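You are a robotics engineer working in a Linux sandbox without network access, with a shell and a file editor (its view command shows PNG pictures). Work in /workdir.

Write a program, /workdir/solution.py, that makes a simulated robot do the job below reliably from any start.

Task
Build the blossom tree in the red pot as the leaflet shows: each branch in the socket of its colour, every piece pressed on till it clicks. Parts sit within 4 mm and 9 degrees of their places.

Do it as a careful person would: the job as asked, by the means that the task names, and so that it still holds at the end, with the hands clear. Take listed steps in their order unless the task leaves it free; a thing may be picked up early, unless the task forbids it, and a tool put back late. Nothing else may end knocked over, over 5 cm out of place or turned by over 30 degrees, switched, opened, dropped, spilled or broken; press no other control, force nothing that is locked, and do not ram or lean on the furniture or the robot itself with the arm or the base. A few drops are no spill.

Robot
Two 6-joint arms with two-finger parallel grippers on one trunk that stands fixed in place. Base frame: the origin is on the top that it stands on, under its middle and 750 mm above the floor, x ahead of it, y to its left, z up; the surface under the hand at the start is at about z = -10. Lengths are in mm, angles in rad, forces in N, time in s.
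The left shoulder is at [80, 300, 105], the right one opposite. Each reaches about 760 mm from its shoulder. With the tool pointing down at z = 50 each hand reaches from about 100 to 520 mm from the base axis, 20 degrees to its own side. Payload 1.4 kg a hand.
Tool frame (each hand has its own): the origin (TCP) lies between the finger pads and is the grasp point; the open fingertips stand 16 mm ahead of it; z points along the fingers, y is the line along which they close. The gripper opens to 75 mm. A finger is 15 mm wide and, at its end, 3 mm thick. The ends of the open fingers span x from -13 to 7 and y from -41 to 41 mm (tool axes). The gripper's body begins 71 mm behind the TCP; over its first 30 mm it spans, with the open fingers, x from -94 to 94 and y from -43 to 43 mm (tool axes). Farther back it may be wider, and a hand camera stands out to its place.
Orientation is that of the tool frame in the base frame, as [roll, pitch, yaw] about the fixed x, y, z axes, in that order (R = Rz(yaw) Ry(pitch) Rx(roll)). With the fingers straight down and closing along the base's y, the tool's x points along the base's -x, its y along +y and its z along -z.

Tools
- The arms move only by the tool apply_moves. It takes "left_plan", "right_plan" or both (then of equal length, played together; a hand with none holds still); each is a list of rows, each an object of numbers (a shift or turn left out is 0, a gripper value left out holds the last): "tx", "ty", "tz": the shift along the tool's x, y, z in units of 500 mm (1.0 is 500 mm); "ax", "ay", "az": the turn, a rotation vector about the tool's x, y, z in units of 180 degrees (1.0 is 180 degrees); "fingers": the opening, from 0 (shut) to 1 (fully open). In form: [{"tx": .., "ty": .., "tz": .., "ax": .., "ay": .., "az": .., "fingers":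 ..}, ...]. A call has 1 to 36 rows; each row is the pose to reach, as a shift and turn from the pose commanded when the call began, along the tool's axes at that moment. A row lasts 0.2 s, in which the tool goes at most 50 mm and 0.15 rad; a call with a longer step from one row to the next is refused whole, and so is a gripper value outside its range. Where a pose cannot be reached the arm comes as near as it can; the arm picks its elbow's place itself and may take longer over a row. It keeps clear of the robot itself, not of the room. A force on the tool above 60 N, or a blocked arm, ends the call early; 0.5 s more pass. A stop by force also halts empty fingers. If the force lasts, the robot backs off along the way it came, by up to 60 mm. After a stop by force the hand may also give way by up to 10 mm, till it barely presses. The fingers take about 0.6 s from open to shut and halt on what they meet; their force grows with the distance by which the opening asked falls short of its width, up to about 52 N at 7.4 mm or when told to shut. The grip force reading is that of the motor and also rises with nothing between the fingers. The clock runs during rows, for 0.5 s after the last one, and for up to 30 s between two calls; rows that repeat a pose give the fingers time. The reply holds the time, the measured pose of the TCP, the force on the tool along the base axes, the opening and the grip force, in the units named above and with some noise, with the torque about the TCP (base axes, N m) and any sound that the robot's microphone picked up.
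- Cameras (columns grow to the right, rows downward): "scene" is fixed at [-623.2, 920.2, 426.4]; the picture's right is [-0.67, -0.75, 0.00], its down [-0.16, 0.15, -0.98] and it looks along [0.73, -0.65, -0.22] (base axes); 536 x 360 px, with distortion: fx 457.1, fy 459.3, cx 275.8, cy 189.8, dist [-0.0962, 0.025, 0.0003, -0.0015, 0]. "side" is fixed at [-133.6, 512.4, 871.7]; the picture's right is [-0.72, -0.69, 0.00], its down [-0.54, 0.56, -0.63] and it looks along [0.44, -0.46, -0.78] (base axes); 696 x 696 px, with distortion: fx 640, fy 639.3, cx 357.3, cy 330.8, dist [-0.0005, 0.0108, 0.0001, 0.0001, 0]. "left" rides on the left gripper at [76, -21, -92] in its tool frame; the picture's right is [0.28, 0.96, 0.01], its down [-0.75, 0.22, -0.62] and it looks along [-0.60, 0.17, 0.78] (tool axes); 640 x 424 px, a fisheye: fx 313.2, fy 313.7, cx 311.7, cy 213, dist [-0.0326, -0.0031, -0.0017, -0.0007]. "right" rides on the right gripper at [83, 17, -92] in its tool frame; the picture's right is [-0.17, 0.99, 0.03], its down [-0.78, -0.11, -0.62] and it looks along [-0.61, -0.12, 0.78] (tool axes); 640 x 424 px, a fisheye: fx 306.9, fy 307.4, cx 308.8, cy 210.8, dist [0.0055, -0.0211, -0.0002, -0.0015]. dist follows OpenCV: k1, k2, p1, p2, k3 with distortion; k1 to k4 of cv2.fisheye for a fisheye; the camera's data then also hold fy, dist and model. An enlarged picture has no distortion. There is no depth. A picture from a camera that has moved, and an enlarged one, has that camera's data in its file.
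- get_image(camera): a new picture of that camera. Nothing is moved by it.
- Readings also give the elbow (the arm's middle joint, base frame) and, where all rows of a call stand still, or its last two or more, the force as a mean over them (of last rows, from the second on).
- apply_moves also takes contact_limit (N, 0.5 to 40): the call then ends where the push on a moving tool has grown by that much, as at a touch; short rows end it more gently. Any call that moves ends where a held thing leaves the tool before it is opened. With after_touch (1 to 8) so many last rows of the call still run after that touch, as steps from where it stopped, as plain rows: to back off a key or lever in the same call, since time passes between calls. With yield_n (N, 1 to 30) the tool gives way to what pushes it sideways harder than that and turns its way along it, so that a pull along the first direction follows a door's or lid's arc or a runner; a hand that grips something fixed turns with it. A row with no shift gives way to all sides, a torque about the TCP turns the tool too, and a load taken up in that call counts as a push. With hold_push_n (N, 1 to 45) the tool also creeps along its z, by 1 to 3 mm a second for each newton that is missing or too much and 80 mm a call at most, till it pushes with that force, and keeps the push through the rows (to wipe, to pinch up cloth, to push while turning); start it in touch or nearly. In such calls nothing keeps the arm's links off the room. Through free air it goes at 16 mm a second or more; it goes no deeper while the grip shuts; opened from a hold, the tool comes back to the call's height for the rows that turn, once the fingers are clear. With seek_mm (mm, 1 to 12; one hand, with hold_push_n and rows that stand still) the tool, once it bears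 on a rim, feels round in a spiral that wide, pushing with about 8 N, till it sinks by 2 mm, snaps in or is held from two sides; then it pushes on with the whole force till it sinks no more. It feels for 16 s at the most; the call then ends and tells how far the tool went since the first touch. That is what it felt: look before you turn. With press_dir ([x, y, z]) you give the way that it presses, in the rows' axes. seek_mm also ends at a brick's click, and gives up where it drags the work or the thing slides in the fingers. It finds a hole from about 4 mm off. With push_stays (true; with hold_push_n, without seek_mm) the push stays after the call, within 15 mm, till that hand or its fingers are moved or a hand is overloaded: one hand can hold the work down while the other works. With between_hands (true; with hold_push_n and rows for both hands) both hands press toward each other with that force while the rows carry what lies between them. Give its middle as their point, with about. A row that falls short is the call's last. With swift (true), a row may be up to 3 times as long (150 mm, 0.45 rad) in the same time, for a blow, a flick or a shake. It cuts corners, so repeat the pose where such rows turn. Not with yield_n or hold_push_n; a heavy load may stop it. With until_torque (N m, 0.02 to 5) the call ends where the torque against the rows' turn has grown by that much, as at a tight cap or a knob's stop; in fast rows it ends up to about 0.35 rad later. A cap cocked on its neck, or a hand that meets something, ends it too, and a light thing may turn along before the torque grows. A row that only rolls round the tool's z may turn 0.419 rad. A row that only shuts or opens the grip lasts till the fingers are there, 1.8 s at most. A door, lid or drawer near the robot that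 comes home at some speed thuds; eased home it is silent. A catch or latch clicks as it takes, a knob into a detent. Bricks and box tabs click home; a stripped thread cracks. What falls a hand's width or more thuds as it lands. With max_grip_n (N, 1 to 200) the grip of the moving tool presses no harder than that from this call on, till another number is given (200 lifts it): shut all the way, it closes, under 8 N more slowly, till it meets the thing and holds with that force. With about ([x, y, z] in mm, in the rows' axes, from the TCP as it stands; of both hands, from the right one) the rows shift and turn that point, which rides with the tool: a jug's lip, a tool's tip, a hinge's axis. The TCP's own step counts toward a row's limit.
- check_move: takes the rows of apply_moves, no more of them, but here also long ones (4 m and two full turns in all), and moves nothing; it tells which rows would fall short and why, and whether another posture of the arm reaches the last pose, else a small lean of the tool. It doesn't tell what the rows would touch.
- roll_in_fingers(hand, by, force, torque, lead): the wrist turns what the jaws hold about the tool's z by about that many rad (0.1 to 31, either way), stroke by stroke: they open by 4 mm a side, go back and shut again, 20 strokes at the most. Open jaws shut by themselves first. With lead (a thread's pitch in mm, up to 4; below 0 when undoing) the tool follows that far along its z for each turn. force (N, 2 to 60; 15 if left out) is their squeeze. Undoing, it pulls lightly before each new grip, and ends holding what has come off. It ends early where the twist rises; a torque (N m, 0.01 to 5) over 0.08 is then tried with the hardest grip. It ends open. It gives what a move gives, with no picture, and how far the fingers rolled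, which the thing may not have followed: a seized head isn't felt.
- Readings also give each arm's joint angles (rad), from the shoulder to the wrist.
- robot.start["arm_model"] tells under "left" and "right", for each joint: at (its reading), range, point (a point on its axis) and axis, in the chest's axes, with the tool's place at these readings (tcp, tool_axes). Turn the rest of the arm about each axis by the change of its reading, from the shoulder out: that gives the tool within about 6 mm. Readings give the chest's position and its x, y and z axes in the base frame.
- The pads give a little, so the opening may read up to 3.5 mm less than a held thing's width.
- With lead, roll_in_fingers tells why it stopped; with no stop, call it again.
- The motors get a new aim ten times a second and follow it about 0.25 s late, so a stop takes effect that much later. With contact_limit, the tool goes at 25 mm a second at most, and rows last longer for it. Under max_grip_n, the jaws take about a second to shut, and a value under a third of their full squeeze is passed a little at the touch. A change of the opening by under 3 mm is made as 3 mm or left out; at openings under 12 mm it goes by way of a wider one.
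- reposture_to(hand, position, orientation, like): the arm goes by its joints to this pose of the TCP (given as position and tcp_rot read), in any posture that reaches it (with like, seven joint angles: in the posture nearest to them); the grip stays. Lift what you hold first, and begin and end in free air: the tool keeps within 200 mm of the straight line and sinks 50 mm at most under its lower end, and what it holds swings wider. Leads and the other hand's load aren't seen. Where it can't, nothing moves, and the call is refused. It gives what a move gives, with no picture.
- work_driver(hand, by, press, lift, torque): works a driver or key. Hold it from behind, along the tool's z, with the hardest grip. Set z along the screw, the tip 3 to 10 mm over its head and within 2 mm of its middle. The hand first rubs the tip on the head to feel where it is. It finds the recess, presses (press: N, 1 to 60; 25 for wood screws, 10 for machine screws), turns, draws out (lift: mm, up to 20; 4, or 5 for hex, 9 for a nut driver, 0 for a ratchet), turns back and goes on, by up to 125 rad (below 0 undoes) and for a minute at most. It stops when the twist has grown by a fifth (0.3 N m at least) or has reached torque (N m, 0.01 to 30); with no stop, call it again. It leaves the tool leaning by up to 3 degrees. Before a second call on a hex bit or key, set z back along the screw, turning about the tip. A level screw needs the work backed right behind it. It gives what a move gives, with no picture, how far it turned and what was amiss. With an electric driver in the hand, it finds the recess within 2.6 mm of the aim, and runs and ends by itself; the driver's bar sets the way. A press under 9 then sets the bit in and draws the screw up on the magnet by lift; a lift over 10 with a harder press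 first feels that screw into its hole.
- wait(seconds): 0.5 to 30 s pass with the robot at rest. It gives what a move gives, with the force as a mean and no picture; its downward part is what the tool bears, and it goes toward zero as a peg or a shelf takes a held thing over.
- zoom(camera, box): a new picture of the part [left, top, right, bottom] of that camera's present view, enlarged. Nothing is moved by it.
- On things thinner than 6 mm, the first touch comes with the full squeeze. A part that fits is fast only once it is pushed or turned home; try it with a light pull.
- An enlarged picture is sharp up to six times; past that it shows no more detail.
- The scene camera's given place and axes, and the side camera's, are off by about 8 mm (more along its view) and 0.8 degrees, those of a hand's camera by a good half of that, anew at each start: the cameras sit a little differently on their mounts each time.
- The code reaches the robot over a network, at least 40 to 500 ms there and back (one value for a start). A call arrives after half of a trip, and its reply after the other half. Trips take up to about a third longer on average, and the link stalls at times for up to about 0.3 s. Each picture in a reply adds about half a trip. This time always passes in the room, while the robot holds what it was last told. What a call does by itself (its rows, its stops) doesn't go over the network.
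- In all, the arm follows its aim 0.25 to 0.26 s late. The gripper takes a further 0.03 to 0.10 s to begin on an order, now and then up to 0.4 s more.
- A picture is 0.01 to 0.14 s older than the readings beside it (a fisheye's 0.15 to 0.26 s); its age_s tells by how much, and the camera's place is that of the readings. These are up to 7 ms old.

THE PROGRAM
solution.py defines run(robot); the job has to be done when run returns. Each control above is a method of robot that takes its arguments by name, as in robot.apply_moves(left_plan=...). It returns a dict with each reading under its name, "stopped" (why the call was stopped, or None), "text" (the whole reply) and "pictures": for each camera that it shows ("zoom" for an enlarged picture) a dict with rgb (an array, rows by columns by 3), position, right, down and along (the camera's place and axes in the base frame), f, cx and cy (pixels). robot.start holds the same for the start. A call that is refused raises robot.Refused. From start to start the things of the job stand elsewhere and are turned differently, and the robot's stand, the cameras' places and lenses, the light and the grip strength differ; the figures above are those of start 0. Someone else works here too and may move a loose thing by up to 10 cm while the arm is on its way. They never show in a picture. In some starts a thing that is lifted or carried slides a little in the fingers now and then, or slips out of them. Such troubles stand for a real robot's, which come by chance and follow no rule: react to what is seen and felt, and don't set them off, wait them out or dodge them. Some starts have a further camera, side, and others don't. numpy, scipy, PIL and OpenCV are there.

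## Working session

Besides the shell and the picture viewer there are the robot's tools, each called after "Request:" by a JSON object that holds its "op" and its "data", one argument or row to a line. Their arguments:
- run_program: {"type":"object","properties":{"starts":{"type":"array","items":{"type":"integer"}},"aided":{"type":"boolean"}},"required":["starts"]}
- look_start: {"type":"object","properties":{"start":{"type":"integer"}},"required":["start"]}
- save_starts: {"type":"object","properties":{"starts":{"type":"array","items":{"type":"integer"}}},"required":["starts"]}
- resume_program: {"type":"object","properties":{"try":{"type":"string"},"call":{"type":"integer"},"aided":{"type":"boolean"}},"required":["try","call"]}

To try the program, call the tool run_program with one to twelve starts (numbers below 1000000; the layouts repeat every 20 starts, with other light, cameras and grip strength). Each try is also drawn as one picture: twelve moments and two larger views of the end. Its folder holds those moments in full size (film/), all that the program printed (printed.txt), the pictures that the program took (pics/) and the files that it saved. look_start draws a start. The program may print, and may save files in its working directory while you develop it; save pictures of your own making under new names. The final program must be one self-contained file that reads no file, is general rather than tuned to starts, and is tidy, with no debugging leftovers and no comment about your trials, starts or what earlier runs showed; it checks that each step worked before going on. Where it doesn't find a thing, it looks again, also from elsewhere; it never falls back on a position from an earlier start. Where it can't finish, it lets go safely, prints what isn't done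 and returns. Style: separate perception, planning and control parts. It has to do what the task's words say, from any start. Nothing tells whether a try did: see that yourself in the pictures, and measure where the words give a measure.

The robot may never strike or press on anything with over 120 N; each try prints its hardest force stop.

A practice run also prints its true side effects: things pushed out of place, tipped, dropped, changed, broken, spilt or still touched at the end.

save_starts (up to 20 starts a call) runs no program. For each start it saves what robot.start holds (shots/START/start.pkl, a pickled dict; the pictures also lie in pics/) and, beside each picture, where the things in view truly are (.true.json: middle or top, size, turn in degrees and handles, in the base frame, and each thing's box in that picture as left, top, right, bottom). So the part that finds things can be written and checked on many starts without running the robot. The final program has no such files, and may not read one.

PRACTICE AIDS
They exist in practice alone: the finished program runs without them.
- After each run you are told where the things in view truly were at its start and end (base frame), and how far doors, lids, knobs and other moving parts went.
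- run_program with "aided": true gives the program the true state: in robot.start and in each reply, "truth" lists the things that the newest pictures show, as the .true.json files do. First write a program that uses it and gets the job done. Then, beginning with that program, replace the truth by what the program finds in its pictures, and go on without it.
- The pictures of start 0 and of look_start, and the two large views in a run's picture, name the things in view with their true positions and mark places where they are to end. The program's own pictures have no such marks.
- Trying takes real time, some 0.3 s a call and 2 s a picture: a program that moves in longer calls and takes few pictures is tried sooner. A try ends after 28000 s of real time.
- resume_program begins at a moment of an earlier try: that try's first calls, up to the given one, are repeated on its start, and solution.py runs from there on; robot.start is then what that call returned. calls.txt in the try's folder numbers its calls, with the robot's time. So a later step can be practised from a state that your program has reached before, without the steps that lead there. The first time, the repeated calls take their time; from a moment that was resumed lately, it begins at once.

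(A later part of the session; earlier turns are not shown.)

```bash
cd /workdir; cat src/30_perception.py
```

```text
# ======================================================================================
# Perception: one Kalman filter holds the errors of both arms and the poses of all things.
# It is fed by the outlines of the things in the pictures of the hands' cameras.
# ======================================================================================


class Belief:
    """What is known of the arms and the things, with the covariance of its errors."""

    def __init__(self):
        self.cov = np.zeros((0, 0))
        self.scale, self.scale_index = 1.0, self.reserve([0.05]).start
        self.table, self.table_index = -5.0, self.reserve([6.0]).start
        self.arms, self.things, self.fixtures = [], [], []
        self.pegs = np.zeros((0, 3))  # on which the flowers stand at first

    def reserve(self, spreads):
        old = len(self.cov)
        self.cov = np.pad(self.cov, (0, len(spreads)))
        self.cov[old:, old:] = np.diag(np.square(spreads))
        return slice(old, len(self.cov))

    def loosen(self, index, spreads):
        self.cov[index, index] += np.diag(np.square(spreads))

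    def fade(self, index, share):
        self.cov[index] *= share
        self.cov[:, index] *= share

    def nudge(self, step):
        self.scale += step[self.scale_index]
        self.table += step[self.table_index]
        for item in self.arms + self.things:
            item.nudge(step)

    def snapshot(self):
        items = [(item, dict(vars(item))) for item in self.arms + self.things]
        return [(self, dict(vars(self), cov=self.cov.copy()))] + items

    def restore(self, snapshot):
        for item, state in snapshot:
            vars(item).update(state)
        self.cov = self.cov.copy()

    @contextmanager
    def imagining(self):
        """Whatever is changed in the belief meanwhile is undone afterwards."""
        before = self.snapshot()
        try:
            yield
        finally:
            self.restore(before)

    def solve(self, rows, weight, pull, taken):
        """One step of an iterated update; gives the whole correction and the new covariance."""
        spread = self.cov @ rows.T
        gain = spread @ np.linalg.inv(np.eye(len(rows)) + weight @ rows @ spread)
        cov = self.cov - gain @ weight @ spread.T
        return gain @ (pull + weight @ rows @ taken), (cov + cov.T) / 2


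class Arm:
    """Where an arm and its camera truly are, given what its motors read."""

    SLACK = 0.09 * DEG

    def __init__(self, belief, side, mount, reading):
        self.belief, self.side, self.reading = belief, side, reading
        self.base, self.mount, self.opening = pose(at=SHOULDERS[side]), mount, FULL_OPENING
        self.offset, self.slack, self.gains = np.zeros(6), np.zeros(6), np.ones(3)
        self.sag = np.array([0, 0.08, 0.1, 0.35, 0.5, 0.5]) * DEG
        self.base_index = belief.reserve([10, 10, 10, DEG, DEG, DEG])
        self.mount_index = belief.reserve([3, 3, 7, 0.5 * DEG, 0.5 * DEG, 0.5 * DEG])
        self.offset_index = belief.reserve(np.array([1, 1, 1, 4, 3, 5]) * DEG)
        self.sag_index = belief.reserve(np.array([0, 0.06, 0.08, 0.3, 0.4, 0.4]) * DEG)
        self.slack_index = belief.reserve(np.full(6, self.SLACK))
        self.load = weight_torques(reading)

    def read(self, reading, opening):
        """Takes in new motor readings; the unexplained part of the error fades with motion."""
        share = np.exp(-norm(reading - self.reading) / 0.3 - 0.03)
        self.belief.fade(self.slack_index, share)
        self.belief.loosen(self.slack_index, np.full(6, self.SLACK * np.sqrt(1 - share**2)))
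        self.slack = self.slack * share
        self.reading, self.opening, self.load = reading, opening, weight_torques(reading)

    def nudge(self, step):
        self.base = self.base @ small_pose(step[self.base_index])
        self.mount = self.mount @ small_pose(step[self.mount_index])
        self.offset = self.offset + step[self.offset_index]
        self.sag = self.sag + step[self.sag_index]
        self.slack = self.slack + step[self.slack_index]

    def joints(self):
        return self.reading + self.offset + self.sag * self.load + self.slack

    def reading_for(self, joints):
        rough = joints - self.offset - self.slack
        return rough - self.sag * weight_torques(rough)

    def joints_for(self, tool):
        return joints_for(inverse(self.base) @ tool)

    def room(self, joints):
        return joint_room(joints - self.offset)

    def pose(self):
        return self.base @ tool_pose(self.joints())

    def camera(self):
        return self.pose() @ self.mount

    def motion(self):
        """How the tool moves with each error of the belief."""
        out = np.zeros((6, len(self.belief.cov)))
        twists = adjoint(self.base) @ joint_twists(self.joints())
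        out[:, self.base_index] = adjoint(self.base)
        out[:, self.offset_index] = out[:, self.slack_index] = twists
        out[:, self.sag_index] = twists * self.load
        return out

    def camera_motion(self):
        out = self.motion()
        out[:, self.mount_index] = adjoint(self.camera())
        return out


class Thing:
    """A part whose pose is kept relative to its holder: the room (None), an arm or a part."""

    NOWHERE = pose(at=-500 * X)  # where it is out of the way till it is found

    def __init__(self, belief, name, shape):
        self.belief, self.name, self.shape = belief, name, shape
        self.holder, self.local, self.index = None, self.NOWHERE, belief.reserve(np.zeros(6))
        self.turn_known, self.taken_from = False, []
        belief.things.append(self)

    def nudge(self, step):
        self.local = self.local @ small_pose(step[self.index])

    def pose(self):
        return self.local if self.holder is None else self.holder.pose() @ self.local

    def point(self, nominal):
        return carry(self.pose(), self.belief.scale * np.asarray(nominal, float))

    def centre(self):
        return self.point(self.shape.centre)

    def doubt(self):
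        """How uncertain its place is against its holder, or against the hand that knows it best."""
        movers = [self.holder] if self.holder else self.belief.arms
        rows = [(adjoint(inverse(self.pose())) @ (self.motion() - m.motion()))[:3] for m in movers]
        return min(np.sqrt(np.diag(row @ self.belief.cov @ row.T).max()) for row in rows)

    def root(self):
        return self.holder.root() if isinstance(self.holder, Thing) else self

    def motion(self):
        size = (6, len(self.belief.cov))
        out = np.zeros(size) if self.holder is None else self.holder.motion()
        out[:, self.index] = adjoint(self.pose())
        return out

    def put(self, holder, local, spreads):
        self.holder, self.local = holder, local
        self.belief.fade(self.index, 0)
        self.belief.loosen(self.index, spreads)

    def forget(self):
        self.put(None, self.NOWHERE, np.zeros(6))

    def is_loose(self):
        return self.holder is None and norm(self.local - self.NOWHERE) > 100

    def balls(self):
        return self.belief.scale * self.shape.balls

    def stand(self, frame, height, shift=4.0, spin=4 * DEG):
        """Sets it upright at a nominal height over the table."""
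        belief, up, self.turn_known = self.belief, self.index.start + 2, False
        frame = raised(frame, belief.table + belief.scale * height - frame[2, 3])
        self.put(None, frame, [shift, shift, 0.5, 0.3 * DEG, 0.3 * DEG, spin])
        link = np.eye(len(belief.cov))
        link[up, belief.table_index], link[up, belief.scale_index] = 1, height
        belief.cov = link @ belief.cov @ link.T

    def hand_to(self, holder):
        """Changes the holder and keeps the pose."""
        frame, motion = self.pose(), self.motion()
        self.holder, self.local = holder, frame
        if holder is not None:
            self.local, motion = inverse(holder.pose()) @ frame, motion - holder.motion()
        link = np.eye(len(self.belief.cov))
        link[self.index] = adjoint(inverse(frame)) @ motion
        self.belief.cov = link @ self.belief.cov @ link.T

    def move_to(self, local):
        """Takes another pose in its holder, as uncertain in the holder's axes as before."""
        link = np.eye(len(self.belief.cov))
        link[self.index, self.index] = adjoint(pose(local[:3, :3].T @ self.local[:3, :3]))
        self.local, self.belief.cov = local, link @ self.belief.cov @ link.T

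    def loosen(self, shift, spin, frame=None):
        """Allows for an unknown small motion, in the axes of a frame (else its own)."""
        link = np.eye(6) if frame is None else adjoint(inverse(self.pose()) @ frame)
        link = link * np.r_[np.broadcast_to(shift, 3), np.broadcast_to(spin, 3)]
        self.belief.cov[self.index, self.index] += link @ link.T


class Picture:
    """An enlarged, undistorted picture of a hand's camera, with the arm's readings."""

    def __init__(self, data, arm, reading, opening):
        self.arm, self.reading, self.opening = arm, reading, opening
        self.rgb = cv2.GaussianBlur((data["rgb"] * arm.gains).astype(np.float32), (0, 0), 0.8)
        self.focal = np.array([data["f"], data.get("fy", data["f"])])
        self.middle = np.array([data["cx"], data["cy"]])
        self.size = np.array(self.rgb.shape[1::-1])

    def project(self, points):
        return points[..., :2] / np.maximum(points[..., 2:], 1) * self.focal + self.middle

    def share_shown(self, thing):
        pixels = self.project(carry(inverse(self.arm.camera()), thing.point(thing.shape.points)))
        return np.mean(((pixels > 0) & (pixels < self.size)).all(1))


def grey_gains(rgb):
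    """Channel gains that make the commonest tint, that of table and fingers, a middle grey."""
    pixels = np.asarray(rgb, float)[::16, ::16].reshape(-1, 3) + 1
    pixels = pixels[(pixels.max(1) < 250) & (pixels.min(1) > 0.45 * pixels.max(1))]
    tints = pixels / pixels.mean(1, keepdims=True)
    alike = cdist(tints, tints) < 0.07
    grey = alike[alike.sum(1).argmax()]
    return np.sqrt(130 / np.percentile(pixels[grey], 60)) / np.median(tints[grey], 0)


def sample(image, pixels):
    return cv2.remap(image, pixels.astype(np.float32), None, cv2.INTER_LINEAR,
                     borderMode=cv2.BORDER_REPLICATE)


def likeness(rgb, look):
    """From 0 to 1, how much colours look like a material."""
    hue, saturation, value = cv2.split(cv2.cvtColor(rgb + 2, cv2.COLOR_RGB2HSV))
    middle, tolerance, pale, deep, dim, bright = np.moveaxis(np.asarray(look, np.float32), -1, 0)
    faults = [(abs((hue - middle + 180) % 360 - 180) - tolerance) / 12,
              np.maximum(pale - saturation, saturation - deep) / 0.14,
              np.maximum(dim - value, value - bright) / 40]
    return np.exp(-sum(np.maximum(fault, 0) ** 2 for fault in faults))


def contrast(change):
    grey = change.mean(-1)
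    return np.sqrt(grey**2 + 3 * ((change - grey[..., None]) ** 2).sum(-1))


def edge_score(slope, inner, outer):
    """Rates an edge by its contrast and by the material's being on its inner side only."""
    return slope / (slope + 8) * (inner - 0.6 * np.minimum(inner, outer))


class Outline:
    """Visible points of the outline of a thing or of an arm's fingertips, in its own frame."""

    def __init__(self, owner, points, normals, materials):
        self.owner, self.points, self.normals, self.materials = owner, points, normals, materials
        self.hues = np.array(list(HUES.values()))[materials]

    def place(self, picture, to_camera):
        self.scale = self.owner.belief.scale if isinstance(self.owner, Thing) else 1.0
        self.frame = to_camera @ self.owner.pose()
        self.seen = carry(self.frame, self.scale * self.points)
        self.pixels = picture.project(self.seen)
        self.per_mm = picture.focal[0] / np.median(self.seen[:, 2])


def paint(belief, picture):
    """Draws all solids from far to near; gives the map of their numbers and their outlines."""
    to_camera, solids = inverse(picture.arm.camera()), []
    items = [(thing, thing.shape, belief.scale) for thing in belief.things]
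    items += [(arm, Shape(finger_solids(arm.opening)), 1.0) for arm in belief.arms]
    for owner, shape, scale in items:
        seen = carry(to_camera @ owner.pose(), scale * shape.points)
        pixels, starts = picture.project(seen).astype(np.float32), shape.starts[:-1]
        depths = norm(np.add.reduceat(seen, starts), axis=1) / np.diff(shape.starts)
        shown = ((np.minimum.reduceat(seen[:, 2], starts) > 5)
                 & (np.maximum.reduceat(pixels, starts) > 0).all(1)
                 & (np.minimum.reduceat(pixels, starts) < picture.size).all(1))
        for i in np.flatnonzero(shown):
            hull = starts[i] + cv2.convexHull(pixels[starts[i]:shape.starts[i + 1]],
                                              returnPoints=False)[:, 0]
            solids.append((depths[i], owner, shape.materials[i],
                           np.c_[pixels[hull], np.c_[shape.points[hull], np.ones(len(hull))]
                                 / seen[hull, 2:]]))
    solids.sort(key=lambda solid: -solid[0])
    numbers = np.full(picture.rgb.shape[:2], -1, np.int32)
    for i, solid in enumerate(solids):
        cv2.fillConvexPoly(numbers, np.round(16 * solid[3][:, :2]).astype(np.int32), i, shift=4)
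    return numbers, solids


def behind_fingers(belief, picture, points):
    rays = unit(picture.arm.camera()[:3, 3] - points)
    ways = points + np.arange(0, 30, 2)[:, None, None] * rays
    return np.any([in_fingers(carry(inverse(arm.pose()), ways), arm.opening)
                   for arm in belief.arms], (0, 1))


def outlines(belief, picture, owners, spacing=4.0):
    """The outlines that the belief expects in a picture."""
    numbers, solids = paint(belief, picture)
    wanted = [i for i, solid in enumerate(solids) if solid[1] in owners and solid[2] < len(HUES)]
    if not wanted:
        return []
    begin = np.vstack([solids[i][3] for i in wanted])
    run = np.vstack([np.roll(solids[i][3], -1, 0) for i in wanted]) - begin
    lengths = norm(run[:, :2], axis=1) + 1e-9
    ends = np.cumsum(lengths)
    marks = np.arange(spacing / 2, ends[-1], spacing)
    edge = np.searchsorted(ends, marks)
    at = begin[edge] + run[edge] * (1 - (ends[edge] - marks) / lengths[edge])[:, None]
    inside = (at[:, :2] > 6).all(1) & (at[:, :2] < picture.size - 7).all(1)
    at, edge = at[inside], edge[inside]
    normals = run[edge][:, [1, 0]] * [1, -1] / lengths[edge, None]
    number = np.repeat(wanted, [len(solids[i][3]) for i in wanted])[edge]
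    materials = np.array([solid[2] for solid in solids] + [-1])

    def beside(distance):
        return numbers[tuple(np.round(at[:, :2] + distance * normals).astype(int).T[::-1])]

    free = beside(-1.2) == number
    for distance in (1.5, 4):
        behind = materials[beside(distance)]
        free &= (beside(distance) < number) & (behind != materials[number]) & (behind != PLAIN)
    out = []
< truncated lines 339-354 >
...s]]
    return likeness(pixels[None], HUES[material]).mean() if len(pixels) > 20 else 0.0


def find_edges(picture, outline, reach):
    """For each outline point: how far out along its normal the best edge lies, and its score."""
    steps = np.arange(-np.ceil(reach) - 3, np.ceil(reach) + 3.01, 0.5)
    normals = outline.normals[:, None]
    line = outline.pixels[:, None] + steps[:, None] * normals
    strip = np.mean([sample(picture.rgb, line + side * normals[..., ::-1] * [1, -1])
                     for side in (-1.5, 0, 1.5)], 0)
    slope, steps = contrast(strip[:, 8:-4] - strip[:, 4:-8]), steps[6:-6]
    like = likeness(strip, outline.hues[:, None])
    score = edge_score(slope, like[:, 2:-10], like[:, 10:-2]) * np.exp(-0.5 * (steps / reach) ** 2)
    score = score[:, 1:-1]
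    score *= (slope[:, 1:-1] >= slope[:, :-2]) & (slope[:, 1:-1] > slope[:, 2:])
    rows, best = np.arange(len(score)), score.argmax(1)
    before, peak, after = (slope[rows, best + k] for k in range(3))
    fine = np.clip(0.5 * (before - after) / (before - 2 * peak + after - 1e-6), -0.5, 0.5)
    return steps[best + 1] + 0.5 * fine, score[rows, best]


def find_shift(picture, outline, reach):
    """The shift in the picture, within reach, at which the whole outline fits best; its score."""
    cell = max(1.0, reach / 30, 0.5 * outline.per_mm)
    small = cv2.resize(picture.rgb, None, fx=1 / cell, fy=1 / cell, interpolation=cv2.INTER_AREA)
    span = int(np.ceil(reach / cell))
    chosen = slice(None, None, max(1, len(outline.pixels) // 120))
    pixels, normals = (outline.pixels[chosen] + 0.5) / cell - 0.5, outline.normals[chosen]

    def around(image, at):
        padded, (x, y) = np.pad(image, span + 4, mode="edge"), np.round(at).astype(int).T + 4
        return np.lib.stride_tricks.sliding_window_view(padded, (2 * span + 1,) * 2)[y, x]

    slope, inner, outer = np.zeros((3, len(pixels), 2 * span + 1, 2 * span + 1), np.float32)
    across, down = (cv2.Sobel(small, -1, *order, scale=0.25) for order in ((1, 0), (0, 1)))
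    slopes = [contrast(np.float32(x) * across + np.float32(y) * down) for x, y, _ in ring(16)[:8]]
    bins = np.round(np.arctan2(normals[:, 1], normals[:, 0]) * 8 / np.pi) % 8
    for k in range(8):
        slope[bins == k] = around(np.maximum(slopes[k] - slopes[k - 4], 0) / 2, pixels[bins == k])
    for material in set(outline.materials[chosen]):
        like, own = likeness(small, HUES[MATERIALS[material]]), outline.materials[chosen] == material
        inner[own], outer[own] = (around(like, (pixels + d * normals)[own]) for d in (-1.5, 1.5))
    shifts = np.stack(np.meshgrid(*[np.arange(-span, span + 1)] * 2), -1)
    total = edge_score(slope, inner, outer).mean(0) * (1 - 0.15 * (shifts**2).sum(2) / span**2)
    return cell * shifts.reshape(-1, 2)[total.argmax()], total.max()


def relative_rows(belief, picture, owner, camera_motion):
    """How an owner's pose against the camera, and its size, change with the belief's errors."""
    rows = np.zeros((7, len(belief.cov)))
    rows[:6] = adjoint(inverse(owner.pose())) @ (owner.motion() - camera_motion)
    rows[6, belief.scale_index] = isinstance(owner, Thing)
    return rows


def outline_rows(picture, outline):
    """How far each outline point moves along its normal with the owner's pose and size."""
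    seen = outline.seen
    sideways = outline.normals * picture.focal / seen[:, 2:]
    slope = np.c_[sideways, -(sideways * seen[:, :2]).sum(1) / seen[:, 2]] @ outline.frame[:3, :3]
    return np.c_[slope, np.cross(outline.scale * outline.points, slope),
                 (slope * outline.points).sum(1)]


def evidence(outline, rows, misses, weights):
    """Condenses edge measurements, allowing for blur and for the shapes' own small errors."""
    rows = np.c_[rows, np.ones(len(rows))]
    weight, pull = rows.T @ (rows * weights[:, None]), rows.T @ (weights * misses)
    blur = weight[:7, 7] / (weight[7, 7] + 1 / 0.4**2)
    weight, pull = weight[:7, :7] - np.outer(blur, weight[7, :7]), pull[:7] - blur * pull[7]
    centre = outline.scale * outline.points.mean(0)
    noise = np.zeros((7, 7))
    noise[:6, :6] = adjoint(pose(at=centre)) * ([0.06] * 3 + [0.15 * DEG] * 3)
    noise[:3, 6] = 0.004 * outline.seen.mean(0) @ outline.frame[:3, :3]
    soften = np.linalg.inv(np.eye(7) + weight @ noise @ noise.T)
    return soften @ weight, soften @ pull


def align(belief, picture, owners):
    """Fits the belief to a picture; gives for each owner the share of its outline that fits."""
    taken, cov, shares = np.zeros(len(belief.cov)), belief.cov, {}
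    for stage, reach_mm in enumerate((None, 3.0, 2.0, 1.3, 0.8, 0.5)):
        if stage in (0, 1, 3):
            expected = outlines(belief, picture, owners)
        to_camera, motion = inverse(picture.arm.camera()), picture.arm.camera_motion()
        parts, shares = [], {}
        for outline in expected:
            outline.place(picture, to_camera)
            link, rows = relative_rows(belief, picture, outline.owner, motion), outline_rows(
                picture, outline)
            doubt = np.sqrt(np.percentile((rows @ (link @ belief.cov @ link.T) * rows).sum(1), 90))
            if reach_mm is None:
                if doubt < outline.per_mm:
                    continue
                shift, _ = find_shift(picture, outline, min(3 * doubt, 200))
                misses = outline.normals @ shift
                weights = np.full(len(rows), 8 / len(rows) / outline.per_mm**2)
            else:
                reach = max(2.5, min(reach_mm * outline.per_mm * max(1, doubt / outline.per_mm / 6),
                                     3 * doubt + outline.per_mm))
                misses, scores = find_edges(picture, outline, reach)
                weights = ((scores > 0.08) * np.minimum(scores / 0.3, 1) / 2
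                           / (1 + (misses / (0.4 * reach)) ** 2) ** 2 / max(1, reach / 4) ** 2)
                near = abs(misses) < max(1.2, 0.3 * outline.per_mm)
                shares[outline.owner] = np.mean((scores > 0.08) & near)
            parts.append((link, *evidence(outline, rows, misses, weights)))
        if parts:
            link, weights, pulls = zip(*parts)
            step, cov = belief.solve(np.vstack(link), block_diag(*weights), np.hstack(pulls), taken)
            belief.nudge(step - taken)
            taken = step
    belief.cov = cov
    return shares


FITS = 0.4  # the share of an outline that has to lie on edges for a thing to count as seen


def observe(belief, picture, owners):
    """Takes in those of the owners that the picture bears out; gives their shares."""
    picture.arm.read(picture.reading, picture.opening)
    before = belief.snapshot()
    while owners:
        shares = align(belief, picture, owners)
        owners = [owner for owner, share in shares.items() if share >= FITS]
        if len(owners) == len(shares):
            return shares
        belief.restore(before)
    return {}


def locate(belief, picture, thing, guesses, reach_mm, companions=()):
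    """Fits a thing from the likeliest of some guessed poses in its holder; gives its share."""
    picture.arm.read(picture.reading, picture.opening)
    before, to_camera, rated = belief.snapshot(), inverse(picture.arm.camera()), []
    for guess in guesses:
        thing.local = guess
        for outline in outlines(belief, picture, [thing]):
            outline.place(picture, to_camera)
            rated.append((find_shift(picture, outline, reach_mm * outline.per_mm)[1], guess))
    best, result = 0.0, before
    for _, guess in sorted(rated, key=lambda pair: -pair[0])[:3]:
        belief.restore(before)
        thing.move_to(guess)
        share = observe(belief, picture, [thing, *companions]).get(thing, 0.0)
        if share > best + 0.02:
            best, result = share, belief.snapshot()
    belief.restore(result)
    return best


def fit_mount(belief, pictures):
    """Finds a camera's place on its hand from pictures of the fingers; tells if that worked."""
    arm, before = pictures[0].arm, belief.snapshot()
    best, result = 0.7, before
    for depth in (0, 5, -5, 10, -10, 15, -15):
        belief.restore(before)
        arm.mount = arm.mount @ pose(at=depth * Z)
        share = min(observe(belief, picture, [arm]).get(arm, 0) for picture in pictures)
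        if share > best + 0.02:
            best, result = share, belief.snapshot()
    belief.restore(result)
    return result is not before


class Views:
    """Pictures from several places, which tell how much points in the room look like a material."""

    def __init__(self, belief, pictures):
        self.views = []
        for picture in pictures:
            with belief.imagining():
                picture.arm.read(picture.reading, picture.opening)
                numbers, solids = paint(belief, picture)
                clear = np.float32([isinstance(s[1], Thing) for s in solids] + [True])[numbers]
                clear[[0, -1]] = clear[:, [0, -1]] = 0
                self.views.append((picture, inverse(picture.arm.camera()), clear))

    def likeness(self, material, grid, distrust):
        """Points that few pictures show count the less, the greater the distrust."""
        total, seen = 0, distrust
        for picture, to_camera, clear in self.views:
            pixels = picture.project(carry(to_camera, grid))
            shown = sample(clear, pixels)
            total = total + shown * likeness(sample(picture.rgb, pixels), HUES[material]) ** 2
            seen = seen + shown
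        return total / seen


def flat_grid(area, cell, margin=0.0):
    xs, ys = (np.arange(low - margin, high + margin, cell) for low, high in area)
    return np.stack(np.meshgrid(xs, ys, 0.0, indexing="ij"), -1)[:, :, 0]


def sweep(belief, pictures, shape, height, area, yaws, sizes=(1.0,), cell=2.0, count=3):
    """Searches an area of the table for an upright shape; gives the likeliest poses."""
    points = np.array([point for point, _, _ in shape.probes])
    margin = int(norm(points[:, :2], axis=1).max() * belief.scale * max(sizes) / cell) + 2
    grid = flat_grid(area, cell, margin * cell) + (belief.table + belief.scale * height) * Z
    views = Views(belief, pictures)

    @cache
    def layer(material, z):
        return cv2.GaussianBlur(views.likeness(material, grid + z * Z, 0.3), (0, 0), 0.7)

    places, found = grid[margin:-margin, margin:-margin], []
    rows, columns = places.shape[:2]
    best, best_yaw = np.full((rows, columns), -np.inf), np.zeros((rows, columns))
    for yaw in yaws:
        for size in sizes:
            score = np.zeros((rows, columns), np.float32)
            placed = belief.scale * size * points @ about(Z, yaw).T
            for (x, y, z), (_, material, weight) in zip(placed, shape.probes):
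                i, j = margin + round(x / cell), margin + round(y / cell)
                score += weight * layer(material, 3 * round(z / 3))[i:i + rows, j:j + columns]
            best_yaw[score > best] = yaw
            best = np.maximum(best, score)
    for _ in range(count):
        peak = np.unravel_index(best.argmax(), best.shape)
        found.append(upright(places[peak], best_yaw[peak]))
        best[norm(places - places[peak], axis=2) < 22] = -np.inf
    return found


def hunt(belief, pictures, shape, area, room, rng, cell=4.0, count=6):
    """Searches the vacant room over an area for wood in any pose; gives the likeliest poses."""
    points, materials, weights = map(np.array, zip(*shape.probes))
    points, middle = belief.scale * points, pose(at=belief.scale * shape.centre)
    views, heights = Views(belief, pictures), belief.table + np.arange(0, 180, cell)
    grid = flat_grid(area, cell) + heights[:, None, None, None] * Z
    free = np.array([room(level.reshape(-1, 3)) > 2 for level in grid]).reshape(grid.shape[:3])
    clouds = {material: free * [views.likeness(material, level, 1.0) ** 2 for level in grid]
              for material in set(materials)}

    def rate(frames, blur):
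        placed = carry(frames, points)
        cells = np.moveaxis((placed - grid[0, 0, 0]) / cell, -1, 0)[[2, 0, 1]]
        return sum(np.sqrt(map_coordinates(gaussian_filter(cloud, blur), cells[..., materials == name],
                                           order=1)) @ weights[materials == name]
                   for name, cloud in clouds.items())

    chances, seeds = clouds["bark"].ravel().astype(float) ** 3, 100_000
    frames = (pose(Rotation.random(seeds, rng).as_matrix(),
                   rng.choice(grid.reshape(-1, 3), seeds, p=chances / chances.sum()))
              @ pose(at=-rng.choice(points[(materials == "bark") & (weights > 0)], seeds)))
    frames = frames[np.argsort(-rate(frames, 1.5))[:500]]
    for stride in np.geomspace(1.5, 0.15, 14):
        steps = stride * rng.normal(0, [3, 3, 3, 0.1, 0.1, 0.1], (40, 6))
        trials = frames[:, None] @ middle @ small_pose(np.vstack([np.zeros(6), steps])) @ inverse(middle)
        scores = rate(trials, stride)
        frames = trials[np.arange(len(frames)), scores.argmax(1)][np.argsort(-scores.max(1))]
    placed = carry(frames, points).reshape(len(frames), -1)
    repeated = np.tril(cdist(placed, placed) < 12 * np.sqrt(len(points)), -1).any(1)
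    return frames[~repeated][:count]


def spot_flowers(belief, picture, area, cell=2.0):
    """Yellow and green patches of a flower's size that no known thing explains.

    Gives for each a score, its kind and points of its line of sight, from the height of a flower's
    head on the board down to that of one on the table.
    """
    picture.arm.read(picture.reading, picture.opening)
    height, eye = belief.scale * (BOARD_HEIGHT + FLOWER_HEAD), picture.arm.camera()[:3, 3]
    grid = flat_grid(area, cell) + (belief.table + height) * Z
    pixels = picture.project(carry(inverse(picture.arm.camera()), grid))
    free = cv2.erode(np.float32(paint(belief, picture)[0] < 0), np.ones((5, 5)), borderValue=0)
    shown, (red, green, blue) = sample(free, pixels), cv2.split(sample(picture.rgb, pixels))
    offsets = cell / belief.scale * np.moveaxis(np.mgrid[-15:16, -15:16], 0, -1)

    def patch(radius, at=(0, 0)):
        inside = np.float32(norm(offsets - at, axis=2) < radius)
        return inside / inside.sum()

    tints = {"blossom": green - blue - 3 * np.maximum(green - red, 0),
             "sprig": np.minimum(2 * (green - red), green - blue)}
    spots = []
    for kind, tint in tints.items():
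        tint = np.maximum(tint, 0)
        middle = cv2.filter2D(tint, -1, patch(13))
        around = np.sort([cv2.filter2D(tint, -1, patch(5, 23 * at[:2])) for at in ring(10)], 0)
        score = (middle - around[-4:].mean(0)) / (middle + 25)
        peaks = ((score == cv2.dilate(score, np.uint8(patch(24) > 0))) & (score > 0.2)
                 & (cv2.filter2D(shown, -1, patch(15)) > 0.9))
        spots += [(value, kind, np.linspace(at, at + 22 * (at - eye) / (eye - at)[2], 5))
                  for value, at in zip(score[peaks], grid[peaks])]
    return spots
```

```bash
cd /workdir; sed -n 336,357p src/30_perception.py; cat src/40_planning.py src/50_control.py
```

```text
        behind = materials[beside(distance)]
        free &= (beside(distance) < number) & (behind != materials[number]) & (behind != PLAIN)
    out = []
    for owner in owners:
        own = free & np.array([solid[1] is owner for solid in solids])[number]
        if isinstance(owner, Thing):
            own[own] = ~behind_fingers(belief, picture, owner.point(at[own, 2:5] / at[own, 5:]))
        if own.sum() >= 12:
            out.append(Outline(owner, at[own, 2:5] / at[own, 5:], normals[own],
                               materials[number[own]]))
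    return out


def colour_share(belief, picture, thing, material):
    """How far the picture shows a material where the belief expects it on a thing."""
    numbers, solids = paint(belief, picture)
    family = [other for other in belief.things if other.root() is thing]
    own = [solid[1] in family and MATERIALS[solid[2]] == material for solid in solids]
    pixels = picture.rgb[np.array(own + [False])[numbers]]
    return likeness(pixels[None], HUES[material]).mean() if len(pixels) > 20 else 0.0


# ======================================================================================
# Planning: free space, paths, viewpoints and grasps
# ======================================================================================

FAR = 40.0  # clearances beyond this are not told apart
AMPLE = 7.5  # a clearance that is as good as any for close work
JOINT_MARGIN = 0.05
FLATTEST = 42 * DEG  # the tool's greatest lean when it lays something on the table


def moved_balls(frames, balls):
    centres = carry(frames, balls[:, :3])
    return np.concatenate([centres, np.broadcast_to(balls[:, 3:], centres.shape[:-1] + (1,))], -1)


def ball_gaps(balls, others):
    return (cdist(balls[:, :3], others[:, :3]) - others[:, 3]).min(1) - balls[:, 3]


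def arm_balls(arm, joints, hand):
    """The balls of each link and of the hand, in one posture or in each of many."""
    frames = [arm.base @ frame for frame in links(np.nan_to_num(joints))]
    frames[5] = frames[5] @ TOOL_AT_ZERO
    return [moved_balls(frame, balls) for frame, balls in zip(frames, LINK_BALLS + [hand])]


def arms_apart(arm, postures, other, aim):
    """Whether each posture of an arm leaves room for an aim of the other, as the robot demands."""
    hand = hand_balls(arm.opening, arm.mount[:3, 3])
    own, others = (np.concatenate(arm_balls(*pair, hand[hand[:, 3] > 10])[2:], -2)
                   for pair in ((arm, postures), (other, aim)))
    return np.array([ball_gaps(balls, others).min() > 32 for balls in own], bool)


class Space:
    """What one arm, with what it holds, has to keep clear of at this moment.

    A wary space counts gaps the less, the farther from the fingertips they are, as a grip that is
    slightly askew shifts those parts the most.
    """

    def __init__(self, belief, arm, opening=None, ignore=(), wary=False):
        self.arm, self.table, self.boxes, self.clumps = arm, belief.table, list(belief.fixtures), []
        self.hand = hand_balls(arm.opening if opening is None else opening, arm.mount[:3, 3])
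        for thing in belief.things:
            if thing in ignore:
                continue
            balls, frame = thing.balls(), thing.pose()
            self.boxes += [(frame @ pose(at=belief.scale * middle[:3, 3]), belief.scale * half)
                           for middle, half in thing.shape.boxes]
            if thing.holder is arm:
                self.hand = np.vstack([self.hand, moved_balls(thing.local, balls)])
            elif len(balls):
                self.clumps.append(moved_balls(frame, balls))
        self.opaque, self.wary = list(self.clumps), wary
        if len(belief.pegs):
            self.clumps.append(board_balls(belief.pegs))
        for other in belief.arms:
            if other is not arm and other not in ignore:
                body = arm_balls(other, other.joints(), hand_balls(other.opening, other.mount[:3, 3]))
                self.opaque += body
                self.clumps += [balls + [0, 0, 0, 20] for balls in body]
        middles = [clump[:, :3].mean(0) for clump in self.clumps]
        self.bounds = [(m, (norm(c[:, :3] - m, axis=1) + c[:, 3]).max())
                       for m, c in zip(middles, self.clumps)]

    def gaps(self, balls):
        """The clearance of each ball."""
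        centres, radii = balls[:, :3], balls[:, 3]
        gaps = np.minimum(centres[:, 2] - self.table - radii, FAR)
        for middle, half in self.boxes:
            beyond = abs(carry(inverse(middle), centres)) - half
            gaps = np.minimum(gaps, norm(np.maximum(beyond, 0), axis=1) - radii)
        for clump, (middle, radius) in zip(self.clumps, self.bounds):
            near = cdist(centres, [middle])[:, 0] - radii - radius < gaps
            if near.any():
                gaps[near] = np.minimum(gaps[near], ball_gaps(balls[near], clump))
        return gaps

    def room(self, points):
        return self.gaps(balls_at(points, 0))

    def leeway(self, joints):
        """How far each posture keeps the arm from itself; negative too near a joint's limit."""
        foot, upper, *_, hand = arm_balls(self.arm, joints, self.hand)
        own = [ball_gaps(b, h).min() - 8 for h, b in zip(hand, np.concatenate([foot, upper], 1))]
        return np.where(self.arm.room(joints) > JOINT_MARGIN / 2,
                        np.minimum(own, unfolded(joints - self.arm.offset)), -FAR)

    def gap(self, joints):
        """The least gap between the arm and its surroundings in each posture."""
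        moving = np.concatenate(arm_balls(self.arm, joints, self.hand)[1:], 1)
        gaps = self.gaps(moving.reshape(-1, 4)).reshape(moving.shape[:2])
        if self.wary:
            gaps[:, -len(self.hand):] /= np.maximum(1, norm(self.hand[:, :3], axis=1) / 45)
        return gaps.min(1)

    def clearance(self, joints):
        joints = np.atleast_2d(joints)
        return np.where(self.leeway(joints) > 0, self.gap(joints), -FAR)

    def in_sight(self, eye, target, spare):
        """Whether nothing stands between an eye and the surroundings of a target."""
        near = target + spare * unit(eye - target)
        ray = ball_row([*near, 4], [*eye, 1], 30)
        return all(ball_gaps(ray, clump).min() > 0 for clump in self.opaque)


def plan_path(space, start, goal, gap, rng, rounds):
    """Joint postures from start to goal that keep a gap, or as much of it as the ends allow."""
    arm, ends = space.arm, np.array([start, goal])
    end_gaps = space.gap(ends) - 0.7
    if space.clearance(goal)[0] < -3:
        return None

    def free_part(a, b):
        way = np.linspace(a, b, int(norm(b - a) / 0.02) + 2)
        for begin in range(0, len(way), 16):
            part = way[begin:begin + 16]
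            away = cdist(part, ends)
            need = np.minimum(gap, (end_gaps + 2.5 * gap * away).min(1))
            blocked = (space.gap(part) < need) | ((space.leeway(part) < 0) & (away[:, 0] > 0.15))
            if blocked.any():
                return way[max(0, begin + blocked.argmax() - 3)], False
        return b, True

    def grow(tree, target):
        branch = min(tree, key=lambda path: norm(path[-1] - target))
        reached, whole = free_part(branch[-1], target)
        tree.append(branch + [reached])
        return whole

    trees, joined = ([[start]], [[goal]]), False
    if free_part(start, goal)[1]:
        return [start, goal]
    for tree, above in zip(trees, arm.joints_for(raised(arm.base @ tool_pose(ends), 2 * gap))):
        if arm.room(above) > 0:
            grow(tree, above)
    for attempt in range(rounds):
        one, other = trees[attempt % 2], trees[1 - attempt % 2]
        joined = grow(other, one[-1][-1])
        if joined:
            break
        sampled = start + rng.uniform(-0.1, 1.1) * (goal - start) + rng.normal(0, 0.25, 6)
        grow(other, sampled - rng.uniform(0, 0.5) * np.array([0, 0.5, 1, 0, 0, 0]))
    if not joined:
        return None
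    rest, path = trees[0][-1][1:] + trees[1][-1][::-1], [start]
    while rest:
        skip = next((i for i in range(len(rest) - 1, 0, -1) if free_part(path[-1], rest[i])[1]), 0)
        path, rest = path + [rest[skip]], rest[skip + 1:]
    return path


def viewpoints(space, target, distance, gap, rng, cost=None, spare=25.0, aside=0.3, count=6000):
    """Postures from which the arm's camera sees a target past its fingers, the best first.

    cost(joints, directions) rates postures; by default the nearest one is the best.
    """
    arm = space.arm
    outward = target - arm.base[:3, 3]
    turns = tool_turn(np.arctan2(outward[1], outward[0]) + rng.uniform(-1.9, 1.9, count),
                      rng.uniform(-0.3, 1.0, count), rng.normal(0, 0.25, count))
    rays = unit(rng.uniform([-aside, -0.42, 1], [aside, -0.2, 1], (count, 3)))
    in_tool = carry(arm.mount, rays * rng.uniform(*distance, (count, 1)))
    tools = pose(turns, target - (turns @ in_tool[..., None])[..., 0])
    joints = arm.joints_for(tools)
    usable = (arm.room(joints) > 2 * JOINT_MARGIN) & (abs(joints[:, 4]) < 1.1)
    joints, eyes = joints[usable], (tools[usable] @ arm.mount)[:, :3, 3]
    costs = cost(joints, unit(target - eyes)) if cost else norm(joints - arm.joints(), axis=1)
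    for i in np.argsort(costs):
        if space.clearance(joints[i])[0] >= gap and space.in_sight(eyes[i], target, spare):
            yield joints[i]


def fingertips_at(point, headings, tilts, rolls=(0,)):
    """Tool poses with the fingers' ends at a point, for all combinations of angles in degrees."""
    angles = np.meshgrid(headings, tilts, rolls, indexing="ij")
    return pose(tool_turn(*(a.ravel() * DEG for a in angles)), point) @ pose(at=-FINGERTIP)


def fingertips_on(point):
    """Tool poses in which the lowest corner of the shut fingers rests on a point."""
    tools = fingertips_at((0, 0, 0), range(0, 360, 10), range(-25, 41, 5), range(-24, 25, 6))
    corners = carry(tools, FINGERTIP + block([(3.8, 0.9, -1.8)]))
    lowest = corners[np.arange(len(tools)), corners[..., 2].argmin(1)]
    return pose(at=point - lowest + 1.8 * Z) @ tools


def overlean(down, grips):
    """By how much the tool would lean too far if a direction in a thing's axes pointed down."""
    return np.maximum(angle_between(down, grips[..., :3, 2]) - FLATTEST, 0)


def laid_down(thing, down, grips):
    """Tool poses over a place on the table that turn a side of a thing down as far as may be."""
    down, balls = towards(down, grips[..., :3, 2], overlean(down, grips)) @ down, thing.balls()
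    rotation = towards(down, -Z, angle_between(down, -Z))
    at = -rotation @ thing.shape.centre * thing.belief.scale
    at[..., 2] = (down @ balls[:, :3].T + balls[:, 3]).max(-1)
    return pose(rotation, at) @ grips


def way_out(space, tool, enough=AMPLE):
    """The straight way back from a tool pose that keeps most clear: its clearance and the way."""
    back, best = -tool[:3, 2], (-np.inf, None)
    for way in 40 * unit(np.array([Z + back, Z, back, back + tool[:3, 0]])):
        along = space.clearance(space.arm.joints_for(pose(at=np.outer([0.25, 0.5, 1], way)) @ tool))
        best = max(best, (min(along.min(), 0.7 * along[-1]), way), key=first)
        if best[0] >= enough and along[-1] > 11:
            break
    return best


def strain(arm, joints, point, force):
    """How far past the joints their aims have to lie for a force at a point."""
    frames, torques = [arm.base @ frame for frame in links(joints)], []
    for frame, axis, pivot in zip(frames, JOINT_AXES, JOINT_POINTS):
        lever = point - frame[..., :3, :3] @ pivot - frame[..., :3, 3]
        torques.append((np.cross(lever, force) * (frame[..., :3, :3] @ axis)).sum(-1))
    return np.stack(torques, -1) / JOINT_STIFFNESS


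def rate_pressing(space, tools, point, force):
    """Rates from 0 to 1 how well the arm can press down on a point from each of some tool poses."""
    joints = space.arm.joints_for(tools)
    past = strain(space.arm, joints, point, -force * Z)
    possible = space.arm.room(joints + past) > 0.002 * force
    possible[possible] = space.leeway((joints + past)[possible]) > 0
    return np.where(possible, np.exp(-(norm(past, axis=1) / 0.55) ** 2), 0)


def rate_tools(space, tools, rise, weights=1.0):
    """Rates tool poses to work at, from 0 (unusable) to their weights."""
    arm = space.arm
    joints = arm.joints_for(tools)
    room = np.minimum(arm.room(joints), arm.room(arm.joints_for(raised(tools, rise))))
    bent = np.clip((joints[:, 2] - JOINT_LOW[2] - 0.3) / 0.3, 0, 1)
    usable = (room > JOINT_MARGIN) & (abs(joints[:, 4]) < 1.1)
    ratings = np.where(usable, weights * np.tanh(room / 0.17) * bent, 0)
    ratings[ratings > 0] *= np.clip(space.leeway(joints[ratings > 0]) / 6, 0, 1)
    chosen = np.flatnonzero(ratings)
    for i, gap in zip(chosen, np.minimum(space.gap(joints[chosen]), AMPLE)):
        if gap > 1:
            gap = min(gap, way_out(space, tools[i], gap)[0])
        ratings[i] *= max(gap - 1, 0) / (AMPLE - 1)
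    return ratings


def novelty(tools, tried):
    """Rates from 0 to 1 how unlike some poses are to those that were tried in vain."""
    return np.prod([np.tanh(0.1 + norm(turn_vector(inverse(bad) @ tools), axis=1) / 0.4)
                    for bad in tried], 0)


def rate_presses(space, point, force):
    """Tool poses for pressing on a point with the shut fingers, and their ratings.

    A pose that allows only a part of the force is rated low.
    """
    tools = fingertips_on(point)
    weights = [share**4 * rate_pressing(space, tools, point, share * force)
               for share in (1, 0.8, 0.65, 0.5)]
    return tools, rate_tools(space, raised(tools, 8), 10, np.max(weights, 0))
# ======================================================================================
# Control: moving the soft arms, gripping, pressing and taking pictures
# ======================================================================================


class Trouble(Exception):
    """A step did not work out; it may be tried again."""


class BadGrip(Trouble):
    """A thing has to be gripped anew."""


def frame_of(axes, at):
    return pose(Rotation.from_matrix(np.array(axes, float).T).as_matrix(), at)


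def camera_frame(data):
    return frame_of([data["right"], data["down"], data["along"]], data["position"])


def rows_needed(start, end):
    step = inverse(start) @ end
    return max(norm(step[:3, 3]) / 40, norm(turn_vector(step)) / 0.13)


class Hand:
    """Drives one arm by joint aims, which it sends as tool poses."""

    def __init__(self, robot, belief, side):
        self.robot, self.side, self.reply = robot, side, robot.start
        self.heard, self.emptied = "", False
        self.from_base = pose(at=-SHOULDERS[side])
        self.lens = robot.get_image(camera=side)["pictures"][side]
        self.mount = inverse(self.measured()) @ self.from_base @ camera_frame(self.lens)
        self.aim = joints_for(self.measured())
        self.arm = Arm(belief, side, self.mount, self.aim)
        belief.arms.append(self.arm)
        self.swing = self.aim[0]  # of the first link, beyond the backlash
        self.drag, self.bias = np.zeros((2, 6))  # the way that friction acts; the rest of the lag
        self.friction = JOINT_FRICTION

    def value(self, name):
        return np.array(self.reply[f"{self.side}_{name}"], float)

    def measured(self):
        rotation = Rotation.from_euler("xyz", self.value("tcp_rot")).as_matrix()
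        return self.from_base @ pose(rotation, self.value("position"))

    def reading_of(self, tool):
        joints = joints_for(tool)
        self.swing = np.clip(self.swing, joints[0] - SWING_BACKLASH, joints[0] + SWING_BACKLASH)
        return np.r_[self.swing, joints[1:]]

    def sync(self):
        self.arm.read(self.reading_of(self.measured()), float(self.value("opening")))

    def play(self, aims, opening=None, **options):
        """Runs through joint aims, one for each row."""
        steps = [self.aim]
        for aim in aims:
            if not np.isfinite(aim).all():
                raise Trouble("a pose is out of reach")
            count = int(rows_needed(tool_pose(steps[-1]), tool_pose(aim)) / 1.1) + 1
            steps += list(np.linspace(steps[-1], aim, count + 1)[1:])
        for begin in range(1, len(steps), 36):
            self.send(np.array(steps[begin:begin + 36]), opening, options)

    def rows(self, aims):
        steps = inverse(tool_pose(self.aim)) @ tool_pose(aims)
        return [dict(zip(("tx", "ty", "tz", "ax", "ay", "az"), map(float, row)))
                for row in np.c_[steps[:, :3, 3] / 500, turn_vector(steps) / np.pi]]

    def can_aim_at(self, joints):
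        rows = self.rows(np.linspace(self.aim, self.arm.reading_for(joints), 4)[1:])
        return "row 3" not in self.robot.check_move(**{f"{self.side}_plan": rows})["text"]

    def send(self, aims, opening, options):
        rows = self.rows(aims)
        if opening is not None:
            rows[0]["fingers"] = float(np.clip(opening / FULL_OPENING, 0, 1))
        try:
            self.reply = self.robot.apply_moves(**{f"{self.side}_plan": rows}, **options)
        except self.robot.Refused as refusal:
            raise Trouble(f"a move was refused: {refusal}") from None
        self.sync()
        self.heard += str(self.reply.get("heard") or "")
        self.aim, stopped = aims[-1], self.reply["stopped"]
        self.emptied |= "left the tool" in str(stopped)
        if stopped or any("out of reach" in key for key in self.reply):
            self.take_aim_anew()
            if stopped or rows_needed(self.measured(), tool_pose(aims[-1])) > 0.6:
                raise Trouble(stopped or "the arm fell short")

    def take_aim_anew(self):
        """Makes the commanded pose a known one again, after a move that did not run as told."""
        self.aim = joints_for(self.measured())
        try:
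            self.reply = self.robot.reposture_to(hand=self.side,
                                                 position=self.value("position").tolist(),
                                                 orientation=self.value("tcp_rot").tolist())
        except self.robot.Refused:
            return
        self.sync()

    def follow(self, path, opening=None, pace=1.0):
        """Goes along true joint postures and slows down at each of them."""
        corners, aims = [self.aim] + [self.arm.reading_for(joints) for joints in path[1:]], []
        for start, end in zip(corners, corners[1:]):
            tools = tool_pose(np.linspace(start, end, 9))
            length = sum(rows_needed(a, b) for a, b in zip(tools, tools[1:])) / pace
            count = np.arange(int(1.1 * length) + 3)
            speeds = np.minimum(np.minimum(count, count[::-1]) + 1, 3)
            aims += list(start + np.outer(np.cumsum(speeds) / speeds.sum(), end - start))
        self.play(aims + 2 * aims[-1:], opening)
        self.drag = np.clip(self.drag + (corners[-1] - corners[-2]) / JOINT_FRICTION, -1, 1)
        self.bias = 0.4 * self.bias + 0.6 * (self.aim - self.arm.reading - self.drag * self.friction)

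    def creep(self, tools, opening=None, free=True):
        """Goes through true tool poses, aiming past each by the lag that friction causes.

        It stops short of the joints' limits.  A move that ends in free air also teaches the lag.
        """
        arm, aims, last = self.arm, [], self.arm.reading
        for joints in arm.joints_for(tools):
            if arm.room(joints) < min(0.02, arm.room(arm.joints())):
                break
            wanted = arm.reading_for(joints)
            self.drag = np.clip(self.drag + np.nan_to_num(wanted - last) / (0.12 * DEG), -1, 1)
            aims.append(wanted + self.bias + self.drag * self.friction)
            last = wanted
        self.play(aims + aims[-1:], opening)
        if free:
            lag = last - arm.reading
            lag /= max(1, norm(lag) / (0.7 * DEG))
            self.bias, self.friction = self.bias + 0.3 * lag, self.friction + 0.04 * lag * self.drag

    def line(self, goal, step=6.0, **options):
        """Goes straight to a true tool pose, by a step for each row and slower at the end."""
        start = self.arm.pose()
        count = int(40 * rows_needed(start, goal) / step + 0.5) + 1
        self.creep(between(start, goal, 1 - np.linspace(1, 0, count + 1)[1:] ** 1.5), **options)

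    def feel_down(self, start, goal, radius, pivot, wobble=0.0):
        """Sinks from one tool pose to another in a widening spiral, wobbling about a point."""
        shares = np.linspace(0, 1, 28)
        spiral = (0.2 + 0.8 * shares[:, None]) * np.tile(ring(7), (4, 1))
        stirs = pose(turn(wobble * spiral), pivot + radius * spiral) @ pose(at=-pivot)
        self.creep(np.array([*(stirs @ between(start, goal, shares)), goal]), free=False)

    def settle(self, goal, point, within=0.8):
        """Homes in on a true tool pose, till a point of the tool is right above or below its place."""
        for _ in range(4):
            miss = carry(goal, point) - carry(self.arm.pose(), point)
            if norm(miss[:2]) < within and abs(miss[2]) < 2:
                break
            self.line(goal)

    def grip(self, opening, force=200):
        self.emptied = False
        self.play([self.aim], opening, max_grip_n=force)

    def holds(self):
        return self.arm.opening > 3 and not self.emptied

    def press(self, point, forces, give, stir):
        """Pushes down at a point, harder and harder till there is a click.

        The push leans round in a narrow cone, which frees a peg that jams in its socket.  It ends
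        early where the work yields by more than a given way under one of the forces.
        """
        arm, rest, last = self.arm, self.aim, 0.0
        per_newton = np.array([strain(arm, arm.joints(), point, axis) for axis in (X, Y, Z)])
        cone = stir * np.sin(np.linspace(0, np.pi, 12))[:, None] * np.tile(ring(6), (2, 1)) - Z
        for force in () if self.clicked() else forces:
            pushes = np.vstack([np.outer(np.linspace(last, force, 4)[1:], -Z), force * cone])
            before, allowed, last = arm.pose(), give if last else 8.0, force
            self.play(rest + pushes @ per_newton)
            if self.clicked() or norm((arm.pose() - before)[:3, 3]) > allowed:
                break
        if last:
            self.play(rest + np.outer(np.linspace(last, 0, 7)[1:], -Z) @ per_newton)

    @contextmanager
    def bearing_on(self, point, force):
        """Keeps a steady push down at a point meanwhile."""
        past = strain(self.arm, self.arm.joints(), point, -force * Z)
        ramp = self.aim + np.outer(np.linspace(0, 1, 9), past)
        self.play(ramp[1:])
        try:
            yield
        finally:
            self.play(ramp[-2::-1])

    def clicked(self):
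        return "snap" in self.heard or "click" in self.heard

    def picture(self, target, size):
        """An enlarged picture of a ball around a target."""
        height, width = np.shape(self.lens["rgb"])[:2]
        seen = carry(inverse(self.arm.camera()), target)
        angle = np.arctan2(norm(seen[:2]), seen[2])
        middle = [self.lens["cx"], self.lens["cy"]] + self.lens["f"] * angle * unit(seen[:2])
        half = np.full(2, np.clip(self.lens["f"] * size / 2 / norm(seen), 50, 0.45 * height))
        middle = np.clip(middle, half, [width, height] - half)
        corners = [float(v) for v in np.r_[middle - half, middle + half]]
        data = self.robot.zoom(camera=self.side, box=corners)["pictures"]["zoom"]
        reading = self.reading_of(self.from_base @ camera_frame(data) @ inverse(self.mount))
        return Picture(data, self.arm, reading, self.arm.opening)

    def wide_picture(self):
        return self.picture(carry(self.arm.pose(), 200 * Z), 1000.0)
```

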